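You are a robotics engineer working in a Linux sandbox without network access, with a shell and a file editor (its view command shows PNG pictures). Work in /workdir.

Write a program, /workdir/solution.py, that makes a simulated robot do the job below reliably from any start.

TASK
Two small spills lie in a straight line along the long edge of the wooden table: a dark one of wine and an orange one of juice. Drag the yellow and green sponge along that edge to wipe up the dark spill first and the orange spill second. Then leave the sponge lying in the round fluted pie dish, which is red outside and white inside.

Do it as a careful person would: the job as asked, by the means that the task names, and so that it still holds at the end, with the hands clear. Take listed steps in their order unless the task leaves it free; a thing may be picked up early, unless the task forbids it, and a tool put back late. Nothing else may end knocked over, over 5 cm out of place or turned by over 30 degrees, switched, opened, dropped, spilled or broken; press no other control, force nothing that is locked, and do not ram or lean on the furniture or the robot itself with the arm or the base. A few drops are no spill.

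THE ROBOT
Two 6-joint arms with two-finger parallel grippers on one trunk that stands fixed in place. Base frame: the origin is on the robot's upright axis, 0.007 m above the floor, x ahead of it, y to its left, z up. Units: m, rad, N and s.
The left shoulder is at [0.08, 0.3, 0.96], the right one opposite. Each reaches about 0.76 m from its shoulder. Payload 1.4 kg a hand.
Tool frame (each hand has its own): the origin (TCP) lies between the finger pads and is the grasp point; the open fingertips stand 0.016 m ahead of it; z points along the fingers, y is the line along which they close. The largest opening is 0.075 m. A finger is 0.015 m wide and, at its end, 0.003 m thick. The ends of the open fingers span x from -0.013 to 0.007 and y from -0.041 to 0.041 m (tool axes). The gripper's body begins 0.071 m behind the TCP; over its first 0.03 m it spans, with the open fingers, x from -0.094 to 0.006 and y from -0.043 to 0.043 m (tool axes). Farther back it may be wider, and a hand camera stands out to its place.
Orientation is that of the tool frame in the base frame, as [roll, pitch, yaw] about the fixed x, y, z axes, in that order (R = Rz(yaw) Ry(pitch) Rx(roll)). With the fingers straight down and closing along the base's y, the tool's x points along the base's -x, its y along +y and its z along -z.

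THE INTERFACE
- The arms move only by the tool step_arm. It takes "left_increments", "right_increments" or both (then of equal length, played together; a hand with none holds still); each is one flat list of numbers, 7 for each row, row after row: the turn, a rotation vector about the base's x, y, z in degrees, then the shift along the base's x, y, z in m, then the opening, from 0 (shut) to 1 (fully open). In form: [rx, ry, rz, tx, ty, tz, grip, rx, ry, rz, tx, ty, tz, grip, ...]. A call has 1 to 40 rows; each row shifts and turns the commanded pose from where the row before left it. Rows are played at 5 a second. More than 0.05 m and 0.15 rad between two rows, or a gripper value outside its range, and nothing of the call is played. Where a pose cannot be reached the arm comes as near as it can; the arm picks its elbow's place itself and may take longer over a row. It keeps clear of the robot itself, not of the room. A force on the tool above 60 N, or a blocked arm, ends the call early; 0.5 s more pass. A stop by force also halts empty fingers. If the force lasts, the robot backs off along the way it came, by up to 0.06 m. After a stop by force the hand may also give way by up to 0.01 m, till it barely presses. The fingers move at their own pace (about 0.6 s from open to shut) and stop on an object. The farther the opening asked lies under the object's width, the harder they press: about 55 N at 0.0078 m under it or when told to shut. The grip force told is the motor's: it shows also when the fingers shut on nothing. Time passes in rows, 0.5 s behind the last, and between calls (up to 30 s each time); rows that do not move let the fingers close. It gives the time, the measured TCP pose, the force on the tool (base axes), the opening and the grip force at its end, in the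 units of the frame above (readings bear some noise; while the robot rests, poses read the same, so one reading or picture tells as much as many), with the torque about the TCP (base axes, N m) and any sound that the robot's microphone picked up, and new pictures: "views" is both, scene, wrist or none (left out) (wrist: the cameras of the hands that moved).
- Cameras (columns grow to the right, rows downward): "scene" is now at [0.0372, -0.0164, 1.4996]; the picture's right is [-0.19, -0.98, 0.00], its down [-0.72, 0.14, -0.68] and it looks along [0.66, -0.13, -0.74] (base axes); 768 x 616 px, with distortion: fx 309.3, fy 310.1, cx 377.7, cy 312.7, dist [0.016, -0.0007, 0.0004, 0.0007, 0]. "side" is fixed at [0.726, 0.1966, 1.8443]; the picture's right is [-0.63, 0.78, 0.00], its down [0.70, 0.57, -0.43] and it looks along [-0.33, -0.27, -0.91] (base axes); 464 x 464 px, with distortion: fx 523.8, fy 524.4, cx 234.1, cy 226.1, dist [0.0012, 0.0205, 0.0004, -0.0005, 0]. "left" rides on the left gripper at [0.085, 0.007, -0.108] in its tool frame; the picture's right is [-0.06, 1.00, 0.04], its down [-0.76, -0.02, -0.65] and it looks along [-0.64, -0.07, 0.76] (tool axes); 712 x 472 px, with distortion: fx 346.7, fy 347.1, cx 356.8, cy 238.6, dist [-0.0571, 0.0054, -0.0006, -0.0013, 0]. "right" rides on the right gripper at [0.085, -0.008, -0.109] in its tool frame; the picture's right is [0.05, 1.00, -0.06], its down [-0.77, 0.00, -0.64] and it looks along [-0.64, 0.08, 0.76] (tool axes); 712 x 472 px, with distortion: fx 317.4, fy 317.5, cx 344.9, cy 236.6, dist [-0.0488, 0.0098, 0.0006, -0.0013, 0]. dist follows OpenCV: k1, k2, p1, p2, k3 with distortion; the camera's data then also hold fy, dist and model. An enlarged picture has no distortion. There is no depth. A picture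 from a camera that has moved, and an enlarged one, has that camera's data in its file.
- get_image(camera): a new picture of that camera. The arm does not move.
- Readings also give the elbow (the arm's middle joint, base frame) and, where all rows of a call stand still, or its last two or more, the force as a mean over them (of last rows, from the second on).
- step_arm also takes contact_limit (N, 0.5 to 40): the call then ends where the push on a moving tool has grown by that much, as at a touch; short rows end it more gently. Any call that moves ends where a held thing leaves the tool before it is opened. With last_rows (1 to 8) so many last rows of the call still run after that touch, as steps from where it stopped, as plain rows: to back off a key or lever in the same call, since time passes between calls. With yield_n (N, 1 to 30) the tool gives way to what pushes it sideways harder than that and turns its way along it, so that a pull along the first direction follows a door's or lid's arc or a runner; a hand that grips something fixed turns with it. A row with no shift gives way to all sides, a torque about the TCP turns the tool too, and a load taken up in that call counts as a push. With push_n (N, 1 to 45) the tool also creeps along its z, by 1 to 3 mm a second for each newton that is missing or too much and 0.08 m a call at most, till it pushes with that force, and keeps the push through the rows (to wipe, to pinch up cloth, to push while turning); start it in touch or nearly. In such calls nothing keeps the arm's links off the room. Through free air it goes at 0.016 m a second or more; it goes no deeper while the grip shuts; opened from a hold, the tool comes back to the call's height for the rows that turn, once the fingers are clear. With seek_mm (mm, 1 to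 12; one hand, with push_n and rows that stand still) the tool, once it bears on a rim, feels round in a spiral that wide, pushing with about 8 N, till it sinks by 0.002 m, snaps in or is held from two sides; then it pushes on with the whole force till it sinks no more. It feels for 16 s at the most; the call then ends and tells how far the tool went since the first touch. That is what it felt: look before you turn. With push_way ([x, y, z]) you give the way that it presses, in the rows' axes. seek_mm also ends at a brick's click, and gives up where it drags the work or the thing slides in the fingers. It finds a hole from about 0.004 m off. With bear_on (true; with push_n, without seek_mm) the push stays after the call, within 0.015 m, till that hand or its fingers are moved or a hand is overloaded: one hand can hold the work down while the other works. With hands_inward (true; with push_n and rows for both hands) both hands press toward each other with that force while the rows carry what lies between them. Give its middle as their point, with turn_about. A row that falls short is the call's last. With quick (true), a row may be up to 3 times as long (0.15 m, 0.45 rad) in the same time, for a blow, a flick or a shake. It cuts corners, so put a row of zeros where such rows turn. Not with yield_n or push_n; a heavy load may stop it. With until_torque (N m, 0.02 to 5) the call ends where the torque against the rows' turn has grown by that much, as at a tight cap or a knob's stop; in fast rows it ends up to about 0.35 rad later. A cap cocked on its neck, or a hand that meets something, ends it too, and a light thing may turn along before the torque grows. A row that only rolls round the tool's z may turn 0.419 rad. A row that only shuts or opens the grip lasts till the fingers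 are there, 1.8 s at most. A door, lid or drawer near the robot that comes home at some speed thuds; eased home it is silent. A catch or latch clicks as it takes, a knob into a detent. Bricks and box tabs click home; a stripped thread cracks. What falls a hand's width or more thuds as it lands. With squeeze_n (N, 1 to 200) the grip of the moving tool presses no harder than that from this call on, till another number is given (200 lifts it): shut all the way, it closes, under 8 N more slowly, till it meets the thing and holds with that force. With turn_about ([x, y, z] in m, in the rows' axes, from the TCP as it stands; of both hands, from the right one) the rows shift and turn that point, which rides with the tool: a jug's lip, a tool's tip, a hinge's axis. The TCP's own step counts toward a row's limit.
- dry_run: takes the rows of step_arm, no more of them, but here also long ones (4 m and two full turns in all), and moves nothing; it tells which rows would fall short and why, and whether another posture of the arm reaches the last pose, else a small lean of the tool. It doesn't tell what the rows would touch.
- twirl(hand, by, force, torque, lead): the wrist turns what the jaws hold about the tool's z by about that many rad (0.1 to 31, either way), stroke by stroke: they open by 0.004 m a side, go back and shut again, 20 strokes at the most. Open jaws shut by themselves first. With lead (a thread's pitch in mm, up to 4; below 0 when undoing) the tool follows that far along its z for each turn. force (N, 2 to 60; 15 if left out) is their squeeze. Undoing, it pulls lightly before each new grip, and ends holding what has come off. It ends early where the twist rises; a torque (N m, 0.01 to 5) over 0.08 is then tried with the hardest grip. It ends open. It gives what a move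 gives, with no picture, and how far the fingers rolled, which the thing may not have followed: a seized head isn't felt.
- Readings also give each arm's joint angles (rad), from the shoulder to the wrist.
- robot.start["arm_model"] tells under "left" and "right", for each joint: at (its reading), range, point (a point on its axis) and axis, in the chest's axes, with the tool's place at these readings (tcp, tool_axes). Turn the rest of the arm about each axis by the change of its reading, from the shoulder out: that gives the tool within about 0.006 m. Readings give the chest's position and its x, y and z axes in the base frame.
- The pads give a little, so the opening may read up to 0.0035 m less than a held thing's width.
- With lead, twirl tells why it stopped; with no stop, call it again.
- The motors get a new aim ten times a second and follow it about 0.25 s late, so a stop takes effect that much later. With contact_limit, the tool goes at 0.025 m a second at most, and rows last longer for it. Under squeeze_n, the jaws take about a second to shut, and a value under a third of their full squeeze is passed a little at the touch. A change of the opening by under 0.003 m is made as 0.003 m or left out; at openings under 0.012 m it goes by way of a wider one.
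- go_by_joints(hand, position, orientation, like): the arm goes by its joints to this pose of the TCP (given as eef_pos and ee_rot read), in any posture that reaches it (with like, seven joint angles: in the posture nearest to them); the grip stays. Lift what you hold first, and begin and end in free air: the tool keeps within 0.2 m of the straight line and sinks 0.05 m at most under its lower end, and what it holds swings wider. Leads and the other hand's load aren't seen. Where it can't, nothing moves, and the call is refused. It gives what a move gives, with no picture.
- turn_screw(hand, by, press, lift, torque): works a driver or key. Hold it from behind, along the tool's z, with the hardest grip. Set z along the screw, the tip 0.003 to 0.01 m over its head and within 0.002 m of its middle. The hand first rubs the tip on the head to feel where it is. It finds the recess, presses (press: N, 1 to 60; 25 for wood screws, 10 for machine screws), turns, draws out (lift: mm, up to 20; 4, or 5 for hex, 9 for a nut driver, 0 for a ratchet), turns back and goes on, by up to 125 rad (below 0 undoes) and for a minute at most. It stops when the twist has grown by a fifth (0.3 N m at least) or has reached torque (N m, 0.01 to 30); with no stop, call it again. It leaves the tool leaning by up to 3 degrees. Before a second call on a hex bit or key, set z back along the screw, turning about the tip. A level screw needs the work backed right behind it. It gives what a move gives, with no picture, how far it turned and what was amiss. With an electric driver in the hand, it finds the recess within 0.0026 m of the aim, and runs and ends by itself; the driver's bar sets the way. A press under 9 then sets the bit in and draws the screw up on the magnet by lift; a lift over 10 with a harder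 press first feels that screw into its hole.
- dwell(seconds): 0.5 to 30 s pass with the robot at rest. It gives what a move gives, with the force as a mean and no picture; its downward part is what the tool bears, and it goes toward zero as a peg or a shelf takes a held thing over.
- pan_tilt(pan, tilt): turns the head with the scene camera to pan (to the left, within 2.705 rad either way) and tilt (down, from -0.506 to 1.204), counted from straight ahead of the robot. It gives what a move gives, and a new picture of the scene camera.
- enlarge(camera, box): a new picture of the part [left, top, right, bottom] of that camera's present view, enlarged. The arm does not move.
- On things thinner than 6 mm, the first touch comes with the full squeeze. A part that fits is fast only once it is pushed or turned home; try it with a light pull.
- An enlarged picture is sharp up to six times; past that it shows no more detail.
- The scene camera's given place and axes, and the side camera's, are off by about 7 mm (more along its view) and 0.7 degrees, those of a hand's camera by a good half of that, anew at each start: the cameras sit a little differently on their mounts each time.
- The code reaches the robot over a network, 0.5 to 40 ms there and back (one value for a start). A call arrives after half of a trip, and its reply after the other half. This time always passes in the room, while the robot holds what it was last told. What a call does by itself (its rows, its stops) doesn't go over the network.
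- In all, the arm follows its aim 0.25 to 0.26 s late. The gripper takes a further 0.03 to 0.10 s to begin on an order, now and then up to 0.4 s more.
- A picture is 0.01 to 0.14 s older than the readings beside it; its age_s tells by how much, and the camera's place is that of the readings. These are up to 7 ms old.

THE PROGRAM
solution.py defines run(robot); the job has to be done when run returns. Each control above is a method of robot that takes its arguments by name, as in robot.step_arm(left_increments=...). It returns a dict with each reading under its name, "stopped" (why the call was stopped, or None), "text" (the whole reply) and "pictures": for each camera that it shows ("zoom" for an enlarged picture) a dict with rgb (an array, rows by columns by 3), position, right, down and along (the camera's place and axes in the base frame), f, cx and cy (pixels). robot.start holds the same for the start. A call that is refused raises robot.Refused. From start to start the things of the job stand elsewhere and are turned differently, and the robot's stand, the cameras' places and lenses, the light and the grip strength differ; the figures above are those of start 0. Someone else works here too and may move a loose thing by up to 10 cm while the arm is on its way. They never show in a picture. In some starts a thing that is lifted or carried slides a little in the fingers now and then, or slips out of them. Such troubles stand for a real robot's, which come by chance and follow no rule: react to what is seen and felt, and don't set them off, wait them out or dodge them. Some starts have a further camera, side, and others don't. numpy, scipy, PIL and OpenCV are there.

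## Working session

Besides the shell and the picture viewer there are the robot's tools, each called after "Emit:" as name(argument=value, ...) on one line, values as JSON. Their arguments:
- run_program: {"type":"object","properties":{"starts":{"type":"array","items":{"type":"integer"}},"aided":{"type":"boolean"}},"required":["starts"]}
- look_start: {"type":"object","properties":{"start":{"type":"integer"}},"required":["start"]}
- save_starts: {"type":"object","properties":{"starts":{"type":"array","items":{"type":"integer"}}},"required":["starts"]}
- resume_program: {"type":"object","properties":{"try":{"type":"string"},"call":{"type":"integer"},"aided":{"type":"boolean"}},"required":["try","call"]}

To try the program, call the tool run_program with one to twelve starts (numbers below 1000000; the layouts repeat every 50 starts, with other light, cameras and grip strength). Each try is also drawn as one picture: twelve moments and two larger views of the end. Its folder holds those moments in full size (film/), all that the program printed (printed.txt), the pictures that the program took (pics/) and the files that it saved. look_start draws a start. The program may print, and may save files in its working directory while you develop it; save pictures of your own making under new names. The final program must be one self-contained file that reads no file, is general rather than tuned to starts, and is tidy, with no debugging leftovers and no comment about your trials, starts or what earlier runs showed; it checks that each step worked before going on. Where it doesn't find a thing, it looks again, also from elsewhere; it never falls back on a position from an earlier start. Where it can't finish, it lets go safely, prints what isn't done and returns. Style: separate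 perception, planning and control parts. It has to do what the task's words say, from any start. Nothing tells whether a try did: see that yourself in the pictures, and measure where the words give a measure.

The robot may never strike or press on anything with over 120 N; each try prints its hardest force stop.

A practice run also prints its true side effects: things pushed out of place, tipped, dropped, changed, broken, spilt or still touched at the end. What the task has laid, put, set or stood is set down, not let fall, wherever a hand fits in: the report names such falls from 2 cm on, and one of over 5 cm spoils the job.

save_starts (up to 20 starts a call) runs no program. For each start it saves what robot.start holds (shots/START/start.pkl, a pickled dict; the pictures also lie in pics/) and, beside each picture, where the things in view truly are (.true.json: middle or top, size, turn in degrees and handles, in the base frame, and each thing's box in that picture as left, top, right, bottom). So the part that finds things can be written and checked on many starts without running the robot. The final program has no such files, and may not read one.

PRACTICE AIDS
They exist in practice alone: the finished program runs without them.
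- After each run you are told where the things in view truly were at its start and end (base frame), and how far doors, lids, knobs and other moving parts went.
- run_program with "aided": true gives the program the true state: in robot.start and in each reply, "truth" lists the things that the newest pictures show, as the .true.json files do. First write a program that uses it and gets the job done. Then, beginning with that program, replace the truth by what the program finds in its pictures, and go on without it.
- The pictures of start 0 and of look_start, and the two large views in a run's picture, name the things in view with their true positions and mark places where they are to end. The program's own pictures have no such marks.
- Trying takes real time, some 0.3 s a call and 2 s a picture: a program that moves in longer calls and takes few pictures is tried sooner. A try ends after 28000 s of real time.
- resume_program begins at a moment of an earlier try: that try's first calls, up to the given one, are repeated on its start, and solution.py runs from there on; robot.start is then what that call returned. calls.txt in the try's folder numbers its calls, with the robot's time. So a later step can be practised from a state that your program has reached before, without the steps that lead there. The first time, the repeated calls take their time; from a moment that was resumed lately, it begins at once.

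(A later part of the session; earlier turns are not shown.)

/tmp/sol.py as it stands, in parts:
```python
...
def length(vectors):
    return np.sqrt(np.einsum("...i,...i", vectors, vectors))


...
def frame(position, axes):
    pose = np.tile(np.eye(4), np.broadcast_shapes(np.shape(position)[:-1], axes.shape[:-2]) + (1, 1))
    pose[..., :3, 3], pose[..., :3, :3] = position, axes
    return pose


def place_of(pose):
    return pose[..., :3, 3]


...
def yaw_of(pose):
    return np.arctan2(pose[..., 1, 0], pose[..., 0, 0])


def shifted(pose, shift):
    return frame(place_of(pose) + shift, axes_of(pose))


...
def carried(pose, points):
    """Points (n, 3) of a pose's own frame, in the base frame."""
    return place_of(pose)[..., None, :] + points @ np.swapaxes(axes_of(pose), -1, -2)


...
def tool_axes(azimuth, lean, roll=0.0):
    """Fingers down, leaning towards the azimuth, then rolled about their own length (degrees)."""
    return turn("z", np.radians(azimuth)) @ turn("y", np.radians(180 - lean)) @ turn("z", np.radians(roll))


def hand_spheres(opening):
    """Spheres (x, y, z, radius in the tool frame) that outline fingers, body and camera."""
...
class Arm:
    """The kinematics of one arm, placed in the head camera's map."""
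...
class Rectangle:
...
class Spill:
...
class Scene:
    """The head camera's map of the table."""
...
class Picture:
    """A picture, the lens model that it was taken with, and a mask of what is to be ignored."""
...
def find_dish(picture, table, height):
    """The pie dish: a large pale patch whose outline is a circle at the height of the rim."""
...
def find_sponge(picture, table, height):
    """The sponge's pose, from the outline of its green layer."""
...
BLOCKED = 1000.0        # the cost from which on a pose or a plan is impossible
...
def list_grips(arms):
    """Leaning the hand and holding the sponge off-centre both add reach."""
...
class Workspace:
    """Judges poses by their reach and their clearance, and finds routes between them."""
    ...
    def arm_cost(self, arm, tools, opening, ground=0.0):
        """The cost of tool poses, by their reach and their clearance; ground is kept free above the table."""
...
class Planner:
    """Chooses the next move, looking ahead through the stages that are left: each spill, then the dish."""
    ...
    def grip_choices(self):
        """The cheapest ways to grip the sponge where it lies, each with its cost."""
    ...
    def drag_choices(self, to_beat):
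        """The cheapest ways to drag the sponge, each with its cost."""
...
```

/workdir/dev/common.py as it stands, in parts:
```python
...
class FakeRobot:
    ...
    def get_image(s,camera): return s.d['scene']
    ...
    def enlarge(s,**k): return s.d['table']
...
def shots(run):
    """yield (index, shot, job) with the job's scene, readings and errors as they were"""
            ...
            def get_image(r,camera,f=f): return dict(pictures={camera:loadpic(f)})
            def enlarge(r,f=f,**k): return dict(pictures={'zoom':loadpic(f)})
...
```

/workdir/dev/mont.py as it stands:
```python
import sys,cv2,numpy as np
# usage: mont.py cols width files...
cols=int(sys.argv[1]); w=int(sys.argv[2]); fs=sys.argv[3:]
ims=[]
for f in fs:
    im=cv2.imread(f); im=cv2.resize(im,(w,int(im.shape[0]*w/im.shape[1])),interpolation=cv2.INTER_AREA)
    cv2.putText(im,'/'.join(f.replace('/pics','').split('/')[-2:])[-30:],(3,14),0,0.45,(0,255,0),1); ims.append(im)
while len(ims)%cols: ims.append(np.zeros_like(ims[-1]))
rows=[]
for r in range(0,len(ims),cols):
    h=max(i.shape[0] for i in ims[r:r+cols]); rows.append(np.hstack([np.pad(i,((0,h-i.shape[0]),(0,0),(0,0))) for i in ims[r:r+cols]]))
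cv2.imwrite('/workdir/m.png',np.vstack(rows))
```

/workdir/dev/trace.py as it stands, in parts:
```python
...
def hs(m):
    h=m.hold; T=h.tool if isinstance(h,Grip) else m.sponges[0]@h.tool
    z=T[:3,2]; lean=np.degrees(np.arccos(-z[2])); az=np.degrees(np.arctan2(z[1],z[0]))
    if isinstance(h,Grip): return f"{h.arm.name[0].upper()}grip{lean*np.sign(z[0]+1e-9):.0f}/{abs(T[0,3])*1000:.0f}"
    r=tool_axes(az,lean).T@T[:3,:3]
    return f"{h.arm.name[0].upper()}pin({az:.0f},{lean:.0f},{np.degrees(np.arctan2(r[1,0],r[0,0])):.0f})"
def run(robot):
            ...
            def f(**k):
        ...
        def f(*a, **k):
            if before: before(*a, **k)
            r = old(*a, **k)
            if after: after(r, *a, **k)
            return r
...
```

```bash
cd /workdir && P=runs/047_start15830; ls $P/film; for f in 155_left 167_left 175_left; do python -c "
import json;d=json.load(open('$P/pics/$f.json'));print('$f',{k:d[k] for k in d if k in('position','right','down','along','age_s','t')})"; done; head -3 $P/calls.txt; cat runs/048_start15830/log.txt | tail -120 | cut -c1-230
```

```text
00_0s.png
01_73s.png
02_149s.png
03_257s.png
04_279s.png
05_290s.png
06_301s.png
07_308s.png
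08_319s.png
09_330s.png
10_333s.png
11_337s.png
155_left {'position': [0.6808, 0.0917, 0.9687], 'right': [0.5387, -0.1772, 0.8236], 'down': [-0.8394, -0.1968, 0.5066], 'along': [0.0724, -0.9643, -0.2548], 'age_s': 0.029}
167_left {'position': [0.5685, -0.0623, 0.9965], 'right': [-0.2406, 0.2661, -0.9335], 'down': [0.0348, 0.9634, 0.2657], 'along': [0.97, 0.0314, -0.241], 'age_s': 0.039}
175_left {'position': [0.5626, 0.0447, 0.9432], 'right': [-0.3213, 0.2483, -0.9139], 'down': [0.0113, 0.966, 0.2584], 'along': [0.947, 0.0728, -0.3132], 'age_s': 0.031}
1 0.1 s get_image
2 3.2 s step_arm
3 3.9 s go_by_joints
    t=227.7 left at [0.632 0.117 0.967] err [0. 1. 4.] rot [-0.1 -0.  -0.2] F [0.0, 1.0, 1.3] w 0.0 45.1
    t=228.7 left at [0.633 0.117 0.967] err [1. 0. 9.] rot [-0.2 -0.5 -0.2] F [0.5, 0.8, 1.8] w 0.0 45.4
    t=229.6 left at [0.632 0.117 0.962] err [1. 1. 9.] rot [-0.1 -0.6 -0.2] F [0.6, -0.3, 2.0] w 0.0 45.6
  pic37 get_image left truth [0.668, 0.086, 0.91] 165 top 0.926 
  measured (0.671,0.081,0.900,166) expected (0.666,0.085,0.900,165) error so far [ 0.003  0.002 -0.01 ]
    t=231.7 left at [0.632 0.12  0.932] err [ 2.  1. 23.] rot [-0.9 -2.6 -0.7] F [-7.0, 1.2, 2.3] w 0.0 45.0
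    t=233.7 left at [0.64  0.089 0.933] err [ 7.  5. 21.] rot [-0.9 -3.   0.1] F [-4.7, 2.0, 1.7] w 0.0 45.5
  pic38 get_image left truth [0.681, 0.058, 0.91] 167 top 0.926 
  follow [4. 1. 2.] [-2.1  3.2  2.3]
    t=235.3 left at [0.648 0.063 0.933] err [ 8.  5. 23.] rot [-1.1 -3.2  0.2] F [-6.0, 3.1, 1.4] w 0.0 45.4
  pic39 get_image left truth [0.689, 0.032, 0.91] 168 top 0.926 
  follow [5. 1. 2.] [-1.6  3.   3. ]
    t=236.9 left at [0.655 0.037 0.933] err [ 8.  5. 23.] rot [-1.5 -3.4  0.4] F [-7.0, 2.7, 2.0] w 0.0 45.2
    t=238.5 left at [0.662 0.011 0.933] err [ 8.  4. 25.] rot [-1.3 -3.3  0.3] F [-9.0, 4.0, 1.3] w 0.0 45.5
    t=240.0 left at [ 0.669 -0.014  0.933] err [ 9.  5. 26.] rot [-1.6 -3.3  0.2] F [-8.0, 4.3, 1.7] w 0.0 45.1
    t=241.6 left at [ 0.675 -0.043  0.938] err [ 8.  2. 32.] rot [-1.8 -3.6  0.1] F [-8.2, 4.2, 2.6] w 0.0 45.4
    t=242.7 left at [ 0.678 -0.042  0.94 ] err [ 3. -5. 21.] rot [-1.7 -2.3 -0.7] F [-6.3, 1.5, 1.4] w 0.0 45.1
    t=244.7 left at [ 0.669 -0.041  0.968] err [  1.   0. -14.] rot [ 0.2  1.2 -0.3] F [-1.4, 0.6, -2.2] w 0.0 45.4
    t=249.9 left at [0.195 0.508 1.073] err [-0.  1.  2.] rot [ 0.3 -0.5  0.1] F [-1.7, -3.2, -5.3] w 0.0 45.2
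  pic40 enlarge scene truth [0.726, -0.068, 0.91] 170 top 0.926 
  spill visible True juice [ 0.705 -0.038] wet [0. 0.] [32. 26.]
  scene sponge (0.726,-0.066,0.900,171) dish [ 0.503 -0.081] 0.129 glasses [0.47  0.315] [ 0.631 -0.248] juice [ 0.705 -0.038] wet [0. 0.] [32. 26.]
drag over Rpin(45,54,-88) (0.726,-0.066,0.900,171) (0.725,-0.065,0.900,171) (0.714,0.050,0.900,171) via (0.484,-0.241,1.098,109) (0.484,-0.241,1.098,109) (0.652,-0.127,1.061,130)
    t=260.9 right at [ 0.649 -0.13   1.064] err [-3. -4.  3.] rot [-0.2 -1.4 -0.7] F [-5.8, -1.8, -3.7] w 0.075 0.1
  pic41 enlarge scene truth [0.726, -0.068, 0.91] 170 top 0.926 
  scene sponge (0.726,-0.066,0.900,171) dish [ 0.503 -0.081] 0.129 glasses [0.47  0.315] [ 0.633 -0.246] juice [ 0.705 -0.038] wet [0. 0.] [32. 26.]
  pic42 get_image right truth [0.726, -0.068, 0.91] 170 top 0.926 
  measured (0.725,-0.053,0.901,169) expected (0.726,-0.066,0.900,171) error so far [0. 0. 0.]
    t=263.0 right at [ 0.694 -0.095  0.979] err [-2. -2.  5.] rot [-0.8 -0.9 -0.6] F [-1.1, -1.7, 1.5] w 0.0 44.0
    t=264.4 right at [ 0.699 -0.092  0.965] err [-2. -2.  9.] rot [-0.6 -1.2 -0.4] F [-1.5, -1.1, 1.6] w 0.0 43.0
    t=265.3 right at [ 0.7   -0.092  0.964] err [-1. -1. 10.] rot [-0.5 -1.5 -0.4] F [0.2, -0.2, 2.0] w 0.0 43.3
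    t=266.3 right at [ 0.699 -0.092  0.96 ] err [-1. -1.  8.] rot [-0.6 -1.4 -0.4] F [-1.2, -0.6, 1.3] w 0.0 43.4
  pic43 get_image right truth [0.726, -0.068, 0.91] 170 top 0.926 
  measured (0.725,-0.075,0.897,168) expected (0.726,-0.066,0.900,171) error so far [-0.     0.014  0.001]
    t=268.6 right at [ 0.698 -0.088  0.936] err [ 6.  8. 33.] rot [ 0.8 -5.2  0.4] F [-4.5, -0.8, 4.9] w 0.0 43.6
    t=270.7 right at [ 0.697 -0.064  0.936] err [13. -9. 31.] rot [ 0.3 -5.5 -1.4] F [-5.0, -4.3, 2.0] w 0.0 43.4
  pic44 get_image right truth [0.729, -0.053, 0.91] 166 top 0.928 
  follow [  9. -21.   5.] [-4.7 -1.9 -4.7]
    t=272.6 right at [ 0.694 -0.039  0.937] err [13. -8. 33.] rot [ 0.5 -5.7 -1.5] F [-7.1, -4.3, 2.2] w 0.0 43.2
  pic45 get_image right truth [0.728, -0.028, 0.91] 164 top 0.928 
  follow [ 12. -19.   3.] [-4.4 -1.9 -6.4]
    t=274.2 right at [ 0.692 -0.014  0.938] err [13. -8. 33.] rot [ 0.7 -5.9 -1.6] F [-7.6, -5.2, 2.1] w 0.0 43.3
  pic46 get_image right truth [0.726, -0.003, 0.91] 164 top 0.928 
  follow [ 10. -21.   5.] [-5.  -1.9 -6.5]
    t=276.0 right at [0.691 0.011 0.938] err [15. -8. 33.] rot [ 1.  -5.8 -1.8] F [-11.9, -8.7, 2.0] w 0.0 43.8
  pic47 get_image right truth [0.725, 0.021, 0.91] 164 top 0.928 
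  follow [ 10. -21.   4.] [-4.9 -1.7 -6.9]
    t=277.7 right at [0.689 0.036 0.938] err [15. -7. 34.] rot [ 1.3 -5.9 -1.8] F [-8.2, -6.0, 1.7] w 0.0 43.0
  pic48 get_image right truth [0.724, 0.046, 0.91] 164 top 0.928 
  follow [  9. -22.   5.] [-5.  -2.  -6.9]
    t=279.1 right at [0.691 0.031 0.941] err [ 5.  2. 21.] rot [ 0.7 -3.5 -0.3] F [-8.5, -5.1, 1.0] w 0.0 43.4
    t=281.1 right at [0.682 0.032 0.965] err [  0.   1. -18.] rot [-0.9  0.2 -0.2] F [-0.7, -0.8, -1.9] w 0.0 43.2
    t=286.2 right at [ 0.202 -0.506  1.058] err [-2.  4. -3.] rot [-0.3  0.8  0.4] F [-2.4, 2.3, -4.3] w 0.0 43.5
  pic49 enlarge scene truth [0.725, 0.045, 0.91] 165 top 0.926 
The juice is wiped up.
  spill visible True 
  scene sponge (0.723,0.045,0.900,165) dish [ 0.503 -0.081] 0.129 glasses [0.47  0.315] [ 0.631 -0.248] 
drag Lpin(-15,62,-88) (0.723,0.045,0.900,165) (0.676,0.078,0.900,165) (0.629,0.111,0.900,165) via (0.518,0.229,1.131,53) (0.518,0.229,1.131,53) (0.624,0.094,1.012,48)
    t=295.5 left at [0.62  0.096 1.012] err [-5.  2.  1.] rot [0.2 0.2 0.1] F [-5.2, 2.1, -0.5] w 0.0749 0.1
  pic50 enlarge scene truth [0.725, 0.045, 0.91] 165 top 0.926 
  scene sponge (0.723,0.045,0.900,165) dish [ 0.503 -0.081] 0.129 glasses [0.443 0.3  ] [ 0.631 -0.248] [0.47  0.315] 
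    t=297.7 left at [0.713 0.035 0.978] err [-0.  0.  6.] rot [-0.2 -0.5 -0.1] F [-13.0, 5.5, -1.4] w 0.0 45.7
    t=299.0 left at [0.716 0.034 0.967] err [-0. -0. 13.] rot [-0.3 -0.9 -0.1] F [0.8, -0.3, 2.3] w 0.0 44.9
    t=300.0 left at [0.716 0.034 0.959] err [-0. -1. 10.] rot [-0.2 -0.6 -0.1] F [1.0, 0.2, 2.1] w 0.0 45.2
  pic51 get_image left truth [0.725, 0.045, 0.91] 165 top 0.926 
  measured (0.721,0.044,0.901,166) expected (0.723,0.045,0.900,165) error so far [ 0.008 -0.003 -0.01 ]
    t=302.3 left at [0.718 0.036 0.931] err [ 7. -3. 34.] rot [-1.9 -4.3  0. ] F [-9.3, 4.2, 2.9] w 0.0 45.4
    t=304.2 left at [0.703 0.047 0.93 ] err [ 16. -11.  40.] rot [-3.2 -7.2  0.1] F [11.7, -4.2, 1.2] w 0.0 45.3
  pic52 get_image left truth [0.714, 0.05, 0.91] 165 top 0.928 
  follow [ 6. -5.  4.] [-0.7  0.7  1.3]
    t=305.9 left at [0.682 0.06  0.93 ] err [ 15. -12.  38.] rot [-3.3 -6.7  0.2] F [7.7, -3.0, 1.7] w 0.0 45.2
  pic53 get_image left truth [0.692, 0.063, 0.91] 165 top 0.928 
  follow [ 6. -4.  5.] [-0.6  0.8  1.2]
    t=307.5 left at [0.661 0.074 0.93 ] err [ 15. -12.  37.] rot [-3.1 -6.6  0. ] F [7.9, -3.6, 1.6] w 0.0 45.4
  pic54 get_image left truth [0.671, 0.077, 0.91] 165 top 0.928 
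  follow [ 6. -5.  4.] [-1.   1.1  1.1]
    t=309.2 left at [0.641 0.088 0.93 ] err [ 15. -11.  35.] rot [-2.9 -6.4  0. ] F [6.5, -2.4, 2.3] w 0.0 45.3
  pic55 get_image left truth [0.651, 0.091, 0.91] 165 top 0.928 
  follow [ 5. -6.  4.] [-1.1  1.4  1.3]
    t=310.8 left at [0.619 0.102 0.929] err [ 15. -11.  34.] rot [-2.9 -6.4 -0.2] F [5.1, -3.1, 2.5] w 0.0 45.8
  pic56 get_image left truth [0.63, 0.105, 0.91] 165 top 0.928 
  follow [ 4. -6.  5.] [-1.1  1.9  1.4]
    t=312.2 left at [0.62  0.102 0.932] err [ 6. -5. 12.] rot [-1.3 -2.8 -0. ] F [2.1, -1.3, -2.0] w 0.0 45.1
    t=314.0 left at [0.61  0.102 0.964] err [ -0.   0. -10.] rot [0.1 0.6 0.1] F [0.3, -0.2, -3.7] w 0.0 45.7
    t=318.9 left at [0.198 0.509 1.068] err [ 1.  0. -2.] rot [-0.1 -0.3  0.1] F [-2.5, -3.3, -5.3] w 0.0 44.8
  pic57 enlarge scene truth [0.629, 0.105, 0.91] 164 top 0.926 
  spill visible True 
  scene sponge (0.627,0.104,0.900,165) dish [ 0.503 -0.081] 0.129 glasses [0.47  0.315] [ 0.631 -0.248] 
take Lgrip42/20 (0.627,0.104,0.900,165) via (0.409,0.228,1.088,1) (0.409,0.228,1.088,1) (0.552,0.168,1.015,169)
    t=327.8 left at [0.548 0.171 1.015] err [-4.  4. -0.] rot [0.1 0.7 0.6] F [-5.4, 2.0, -1.5] w 0.0746 0.1
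  pic58 enlarge scene truth [0.629, 0.105, 0.91] 164 top 0.926 
  scene sponge (0.627,0.104,0.900,165) dish [ 0.503 -0.081] 0.129 glasses [0.468 0.315] [ 0.631 -0.248] 
    t=329.4 left at [0.573 0.12  0.99 ] err [-2.  2.  3.] rot [ 0.1 -0.1  0.4] F [-2.8, 1.0, -0.5] w 0.0746 0.0
    t=331.1 left at [0.585 0.115 0.965] err [-3.  2.  3.] rot [0.1 0.1 0.4] F [-4.2, 1.3, -0.3] w 0.0746 0.1
  pic59 get_image left truth [0.629, 0.105, 0.91] 164 top 0.926 
  measured (0.626,0.110,0.898,167) expected (0.627,0.104,0.900,165) error so far [ 0.006 -0.004 -0.01 ]
    t=332.7 left at [0.594 0.109 0.958] err [-2. -1.  8.] rot [-0.1 -0.5 -0.5] F [-2.4, 0.2, 0.9] w 0.0746 0.0
    t=333.6 left at [0.594 0.11  0.954] err [-1. -2.  7.] rot [-0.1 -0.5 -0.4] F [-0.6, 0.3, 0.7] w 0.0746 0.1
  pic60 get_image left truth [0.629, 0.105, 0.91] 164 top 0.926 
  measured (0.625,0.107,0.901,167) expected (0.627,0.104,0.900,165) error so far [ 0.005  0.001 -0.012]
    t=334.8 left at [0.595 0.11  0.945] err [-2. -3.  5.] rot [ 0.1 -0.3 -0.2] F [0.7, -1.6, 0.7] w 0.0746 0.0
    t=335.9 left at [0.598 0.112 0.932] err [-5. -1.  0.] rot [0.3 0.5 0. ] F [-5.6, 1.5, -0.6] w 0.0746 0.0
    t=336.9 left at [0.603 0.111 0.939] err [-2. -1.  3.] rot [-0.1 -0.5  0. ] F [-7.2, 2.4, -0.7] w 0.0746 0.1
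    t=338.2 left at [0.606 0.11  0.924] err [-3. -0.  3.] rot [0.2 0.1 0. ] F [-3.6, 2.0, 0.0] w 0.0746 0.1
    t=339.8 left at [0.609 0.109 0.927] err [-0. -1.  5.] rot [-0.1 -0.5  0. ] F [-2.2, 0.3, 0.5] w 0.0368 7.2
    t=341.1 left at [0.604 0.109 0.949] err [ -3.   0. -11.] rot [ 0.6  1.1 -0. ] F [-3.4, 1.2, -5.6] w 0.0366 7.1
place Lgrip42/20 (0.475,-0.057,0.981,150) (0.485,-0.066,0.945,150) (0.496,-0.075,0.908,150) via (0.541,0.084,0.985,172) (0.541,0.084,0.985,172) (0.457,-0.047,1.006,150)
    t=347.0 left at [ 0.458 -0.046  1.009] err [0. 0. 3.] rot [-0.4 -0.5  0.4] F [3.8, -2.6, 1.8] w 0.0366 6.7
  pic61 enlarge scene truth [0.478, -0.059, 0.99] 148 top 1.009 
  scene sponge (0.627,0.104,0.900,165) dish [ 0.503 -0.081] 0.129 glasses [ 0.631 -0.248] [0.468 0.315] 
    t=349.7 left at [ 0.478 -0.065  0.935] err [ 6. -6. 18.] rot [-2.1 -2.6  0.2] F [-3.1, 2.1, 1.4] w 0.0368 7.4
    t=351.0 left at [ 0.477 -0.064  0.932] err [ 4. -5. 16.] rot [-1.8 -2.1 -0.1] F [-1.9, 1.0, 2.0] w 0.0749 0.0
    t=353.6 left at [ 0.444 -0.045  0.992] err [  1.   0. -11.] rot [ 0.6  0.7 -0.3] F [0.1, 0.8, -2.4] w 0.0749 0.2
  pic62 get_image left truth [0.498, -0.079, 0.917] 148 top 0.933 
    t=358.2 left at [0.2   0.5   1.069] err [-1.  0. -2.] rot [ 0.6 -0.   0.2] F [-1.7, -5.1, -5.5] w 0.0749 0.1
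  pic63 enlarge scene truth [0.498, -0.079, 0.917] 148 top 0.933 
  spill visible True 
  scene sponge (0.497,-0.077,0.908,148) dish [ 0.503 -0.081] 0.129 glasses [0.47  0.315] [ 0.631 -0.248] 
The sponge lies in the pie dish.
Lpin(-15,35,88) Lgrip-15/0 (stop) aside Lgrip25/0 aside Lgrip42/32 (stop) wipe:wine aside Lgrip42/20 (stop) aside Lpin(-45,62,-88) Rpin(45,54,-88):juice Lpin(-15,62,-88) Lgrip42/20 place
```

```bash
cd /workdir/dev && ls && cat all.sh && cat > f1.py <<'E'
import json, pickle, glob, numpy as np
from PIL import Image
exec(''.join(open(f).read() for f in sorted(glob.glob('../src/*.py'))))
exec(open('trace.py').read().split('def run(')[0])
np.set_printoptions(precision=3, suppress=True, linewidth=200)
sh = pickle.load(open('../runs/048_start15830/shots.pkl','rb'))
def load(n):
    d=json.load(open(f'../runs/047_start15830/pics/{n}.json')); d['rgb']=np.array(Image.open(f'../runs/047_start15830/pics/{n}.png').convert('RGB')); return d
s=[x for x in sh if 'left' in x['pictures']][0]
p=s['pictures']['left']; r=s['reply']
T=frame(np.array(r['left_eef_pos']),Rotation.from_euler('xyz',r['left_ee_rot']).as_matrix())
def cam(p): return frame(np.array(p['position']),np.array([p['right'],p['down'],p['along']]).T)
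C=np.linalg.inv(T)@cam(p); print(C)
err=sh[39]['errors']; print(err)
sc=sh[40]['scene']
scene=Scene(eye=sc['eye'],table=Rectangle(**sc['table']),glasses=sc['glasses'],spills=[])
pic=Picture(load('161_zoom'))
scene.dish=find_dish(pic,scene.table,0.9); scene.sponge=find_sponge(pic,scene.table,0.9)
print(scene.dish, place_of(scene.sponge), np.degrees(yaw_of(scene.sponge)))
arms=Arm('left',1.),Arm('right',-1.); arms[0].error=err[0]; arms[0].calibrated=True
for n in ('155_left','167_left','175_left'):
    t=shifted(cam(load(n))@np.linalg.inv(C),-err[0])
    z=t[:3,2]; lean=np.degrees(np.arccos(-z[2])); az=np.degrees(np.arctan2(z[1],z[0])); rr=tool_axes(az,lean).T@t[:3,:3]
    c=carried(t,hand_spheres(0)[3:4,:3])[0]
    print(n,place_of(t),az,lean,np.degrees(np.arctan2(rr[1,0],rr[0,0])),'cam',c,length(c[:2]-scene.dish.centre), Workspace(scene).arm_cost(arms[0],t[None],0))
sp=sc['spills'][0]; sp=Spill(sp['name'],Rectangle(**sp['area']),sp['colour'],Rectangle(**sp['wet']),0)
for spills in ([sp],[]):
    scene.spills=spills
    pl=Planner(scene,list_grips(arms))
    ch=pl.grip_choices()+pl.drag_choices(BLOCKED); ch.sort(key=lambda c:c[0])
    for c,m in ch[:8]: print(round(c,2),m.purpose,hs(m),place_of(m.sponges[-1]), place_of(m.hold.tool))
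    print()
E
python f1.py
```

```text
all.sh
cache.pkl
cache.py
common.py
d1.py
d2.py
e2.py
e3.py
e4.py
e5.py
ends.py
exp0.py
exp1.py
exp2.py
exp3.py
f1.py
f2.py
first.pkl
g1.py
g2.py
h1.py
h2.py
h3.py
h4.py
h5.py
k1.py
kin.py
l1.py
lib0.py
mont.py
p1.py
p10.py
p2.py
p3.py
p4.py
p5.py
p6.py
p7.py
p8.py
p9.py
s1.py
s10.py
s11.py
s12.py
s13.py
s14.py
s2.py
s3.py
s3b.py
s4.py
s5.py
s6.py
s7.py
s8.py
s9.py
scenes.pkl
scenes_new.pkl
scenes_old.pkl
sub.py
t1.py
t10.py
t11.py
t12.py
t13.py
t14.py
t15.py
t16.py
t2.py
t3.py
t4.py
t5.py
t6.py
t7.py
t8.py
t9.py
trace.py
u.py
v1.py
export OMP_NUM_THREADS=1 OPENBLAS_NUM_THREADS=1
echo "$@" | tr ' ' '\n' | xargs -P 2 -n 2 python p1.py | sort -n
[[-0.076 -0.758 -0.647  0.083]
 [ 0.994 -0.105  0.006  0.009]
 [-0.072 -0.643  0.762 -0.104]
 [ 0.     0.     0.     1.   ]]
[array([ 0.008, -0.003, -0.01 ]), array([0., 0., 0.])]
Dish(centre=array([ 0.503, -0.081]), radius=np.float64(0.12926013478360168), tone=array([148.15 ,   0.443])) [ 0.726 -0.061  0.9  ] 167.08219146728516
155_left [ 0.679 -0.031  0.935] -46.96214326136705 54.57443326593726 69.75365022957851 cam [0.663 0.114 0.978] 0.2518580404724782 [5.206]
167_left [ 0.691 -0.061  0.984] -39.94359384010896 73.31306713555202 -91.5241990911387 cam [ 0.544 -0.059  1.021] 0.04618744657433579 [1.867]
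175_left [0.683 0.051 0.921] -38.35440301665702 70.19013859341214 -94.6469610836662 cam [0.539 0.047 0.969] 0.13286487289702553 [1015.038]
25.0 drag over Lpin(-40,73,-92) [0.715 0.052 0.9  ] [0.024 0.013 0.035]
26.71 drag over Rpin(15,54,88) [0.715 0.052 0.9  ] [0.027 0.022 0.039]
26.74 drag over Lpin(-40,73,-92) [0.715 0.052 0.9  ] [0.032 0.013 0.035]

13.31 drag Rpin(0,54,70) [0.629 0.111 0.9  ] [-0.001  0.02   0.038]
13.46 drag Rpin(0,54,70) [0.566 0.135 0.9  ] [-0.001  0.02   0.038]
13.57 drag Rpin(0,54,70) [0.599 0.108 0.9  ] [-0.001  0.02   0.038]
13.67 drag Rpin(0,54,70) [0.596 0.138 0.9  ] [-0.001  0.02   0.038]
13.81 drag Rpin(15,54,70) [0.626 0.141 0.9  ] [-0.001  0.023  0.038]
13.97 drag Rpin(15,54,70) [0.563 0.165 0.9  ] [-0.001  0.023  0.038]
14.12 drag Rpin(0,54,70) [0.631 0.081 0.9  ] [-0.001  0.02   0.038]
14.46 drag Rpin(45,54,-70) [0.593 0.168 0.9  ] [-0.008  0.031  0.038]
```

```bash
cd /workdir && cat > solution.py <<'E'
def run(robot):
    s = robot.start
    print({k: s[k] for k in s if k.startswith('left_')})
    r = robot.get_image(camera='left')
    r = robot.enlarge(camera='scene', box=[290, 220, 470, 360])
    print([t for t in r.get('truth', []) if t['name'] in ('sponge', 'pie dish')])
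    robot.get_image(camera='side')
E
```

```text
(no output)
```

Emit:
resume_program(try="047_start15830", call=142, aided=true)

```text
start 15830: the program ran to its end; ended at 233 s after 3 calls; force stops 0; side effects: sponge is still touched; picture: runs/049_start15830/film.png
truly, at the start (base frame, m): sponge middle [0.427, 0.121, 0.91]; pie dish middle [0.505, -0.082, 0.916], turned 93.0 degrees; wine glass middle [0.471, 0.321, 0.946], turned -60.0 degrees; wine glass middle [0.64, -0.252, 0.946], turned -68.0 degrees
truly, at the end (base frame, m): sponge middle [0.732, -0.066, 0.91]; pie dish middle [0.505, -0.082, 0.916], turned 93.0 degrees; wine glass middle [0.64, -0.252, 0.946], turned -68.0 degrees; wine glass middle [0.471, 0.321, 0.946], turned -60.0 degrees
{'left_eef_pos': [0.702, -0.0746, 0.9269], 'left_ee_rot': [-1.88, -0.028, -2.255], 'left_force': [-9.9, 3.9, 4.8], 'left_moment': [0.11, 0.0, 0.05], 'left_grip_width': 0.0, 'left_grip_force': 43.8, 'left_joint angles': [0.412, 1.332, 0.0, 0.572, -0.012, 1.304, 1.511], 'left_elbow': [0.3131, 0.1889, 1.0231]}
[{'name': 'sponge', 'centre': [0.732, -0.066, 0.91], 'corners': [[0.782, -0.047, 0.897], [0.695, -0.027, 0.897], [0.681, -0.085, 0.897], [0.769, -0.105, 0.923]], 'top_z': 0.926}, {'name': 'pie dish', 'centre': [0.505, -0.082, 0.916], 'size': [0.259, 0.261, 0.045], 'yaw': 93.0, 'tilt': 0, 'foot_top_z': [0.894, 0.939]}]
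```

Emit:
resume_program(try="047_start15830", call=143, aided=true)

```text
start 15830: the program ran to its end; ended at 235 s after 3 calls; force stops 0; side effects: sponge is still touched; picture: runs/050_start15830/film.png
truly, at the start (base frame, m): sponge middle [0.427, 0.121, 0.91]; pie dish middle [0.505, -0.082, 0.916], turned 93.0 degrees; wine glass middle [0.471, 0.321, 0.946], turned -60.0 degrees; wine glass middle [0.64, -0.252, 0.946], turned -68.0 degrees
truly, at the end (base frame, m): sponge middle [0.727, -0.057, 0.914]; pie dish middle [0.505, -0.082, 0.916], turned 93.0 degrees; wine glass middle [0.64, -0.252, 0.946], turned -68.0 degrees; wine glass middle [0.471, 0.321, 0.946], turned -60.0 degrees
{'left_eef_pos': [0.7026, -0.0522, 0.9218], 'left_ee_rot': [-1.866, -0.032, -2.241], 'left_force': [7.1, -6.0, 3.7], 'left_moment': [0.06, 0.02, 0.02], 'left_grip_width': 0.0, 'left_grip_force': 43.8, 'left_joint angles': [0.379, 1.25, 0.0, 0.77, -0.141, 1.283, 1.515], 'left_elbow': [0.3111, 0.1999, 1.0431]}
[{'name': 'sponge', 'centre': [0.727, -0.057, 0.914], 'corners': [[0.779, -0.04, 0.905], [0.689, -0.017, 0.917], [0.676, -0.077, 0.911], [0.764, -0.098, 0.911]], 'top_z': 0.938}, {'name': 'pie dish', 'centre': [0.505, -0.082, 0.916], 'size': [0.259, 0.261, 0.045], 'yaw': 93.0, 'tilt': 0, 'foot_top_z': [0.894, 0.939]}]
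```

Emit:
resume_program(try="047_start15830", call=145, aided=true)

```text
start 15830: the program ran to its end; ended at 238 s after 3 calls; force stops 0; side effects: sponge tipped; sponge is still touched; picture: runs/051_start15830/film.png
truly, at the start (base frame, m): sponge middle [0.427, 0.121, 0.91]; pie dish middle [0.505, -0.082, 0.916], turned 93.0 degrees; wine glass middle [0.471, 0.321, 0.946], turned -60.0 degrees; wine glass middle [0.64, -0.252, 0.946], turned -68.0 degrees
truly, at the end (base frame, m): sponge middle [0.718, -0.026, 0.924]; pie dish middle [0.505, -0.082, 0.916], turned 93.0 degrees; wine glass middle [0.64, -0.252, 0.946], turned -68.0 degrees; wine glass middle [0.471, 0.321, 0.946], turned -60.0 degrees
{'left_eef_pos': [0.6945, -0.0064, 0.9229], 'left_ee_rot': [-1.866, -0.04, -2.257], 'left_force': [7.3, -5.5, 2.5], 'left_moment': [-0.03, 0.05, 0.04], 'left_grip_width': 0.0, 'left_grip_force': 43.8, 'left_joint angles': [0.305, 1.121, 0.0, 1.023, -0.257, 1.196, 1.492], 'left_elbow': [0.3061, 0.2229, 1.0751]}
[{'name': 'sponge', 'centre': [0.718, -0.026, 0.924], 'corners': [[0.769, -0.006, 0.939], [0.689, 0.014, 0.902], [0.669, -0.046, 0.909], [0.745, -0.066, 0.95]], 'top_z': 0.969}, {'name': 'pie dish', 'centre': [0.505, -0.082, 0.916], 'size': [0.259, 0.261, 0.045], 'yaw': 93.0, 'tilt': 0, 'foot_top_z': [0.894, 0.939]}]
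```

```bash
cd /workdir && cat src/*.py > solution.py; ls runs | tail -4; ls runs/049*/pics
```

```text
048_start15830
049_start15830
050_start15830
051_start15830
170_left.json
170_left.png
171_zoom.json
171_zoom.png
172_side.json
172_side.png
```

```bash
cd /workdir && python dev/mont.py 3 560 runs/049*/pics/*.png runs/050*/pics/*.png runs/051*/pics/*.png
```

```text
(no output)
```

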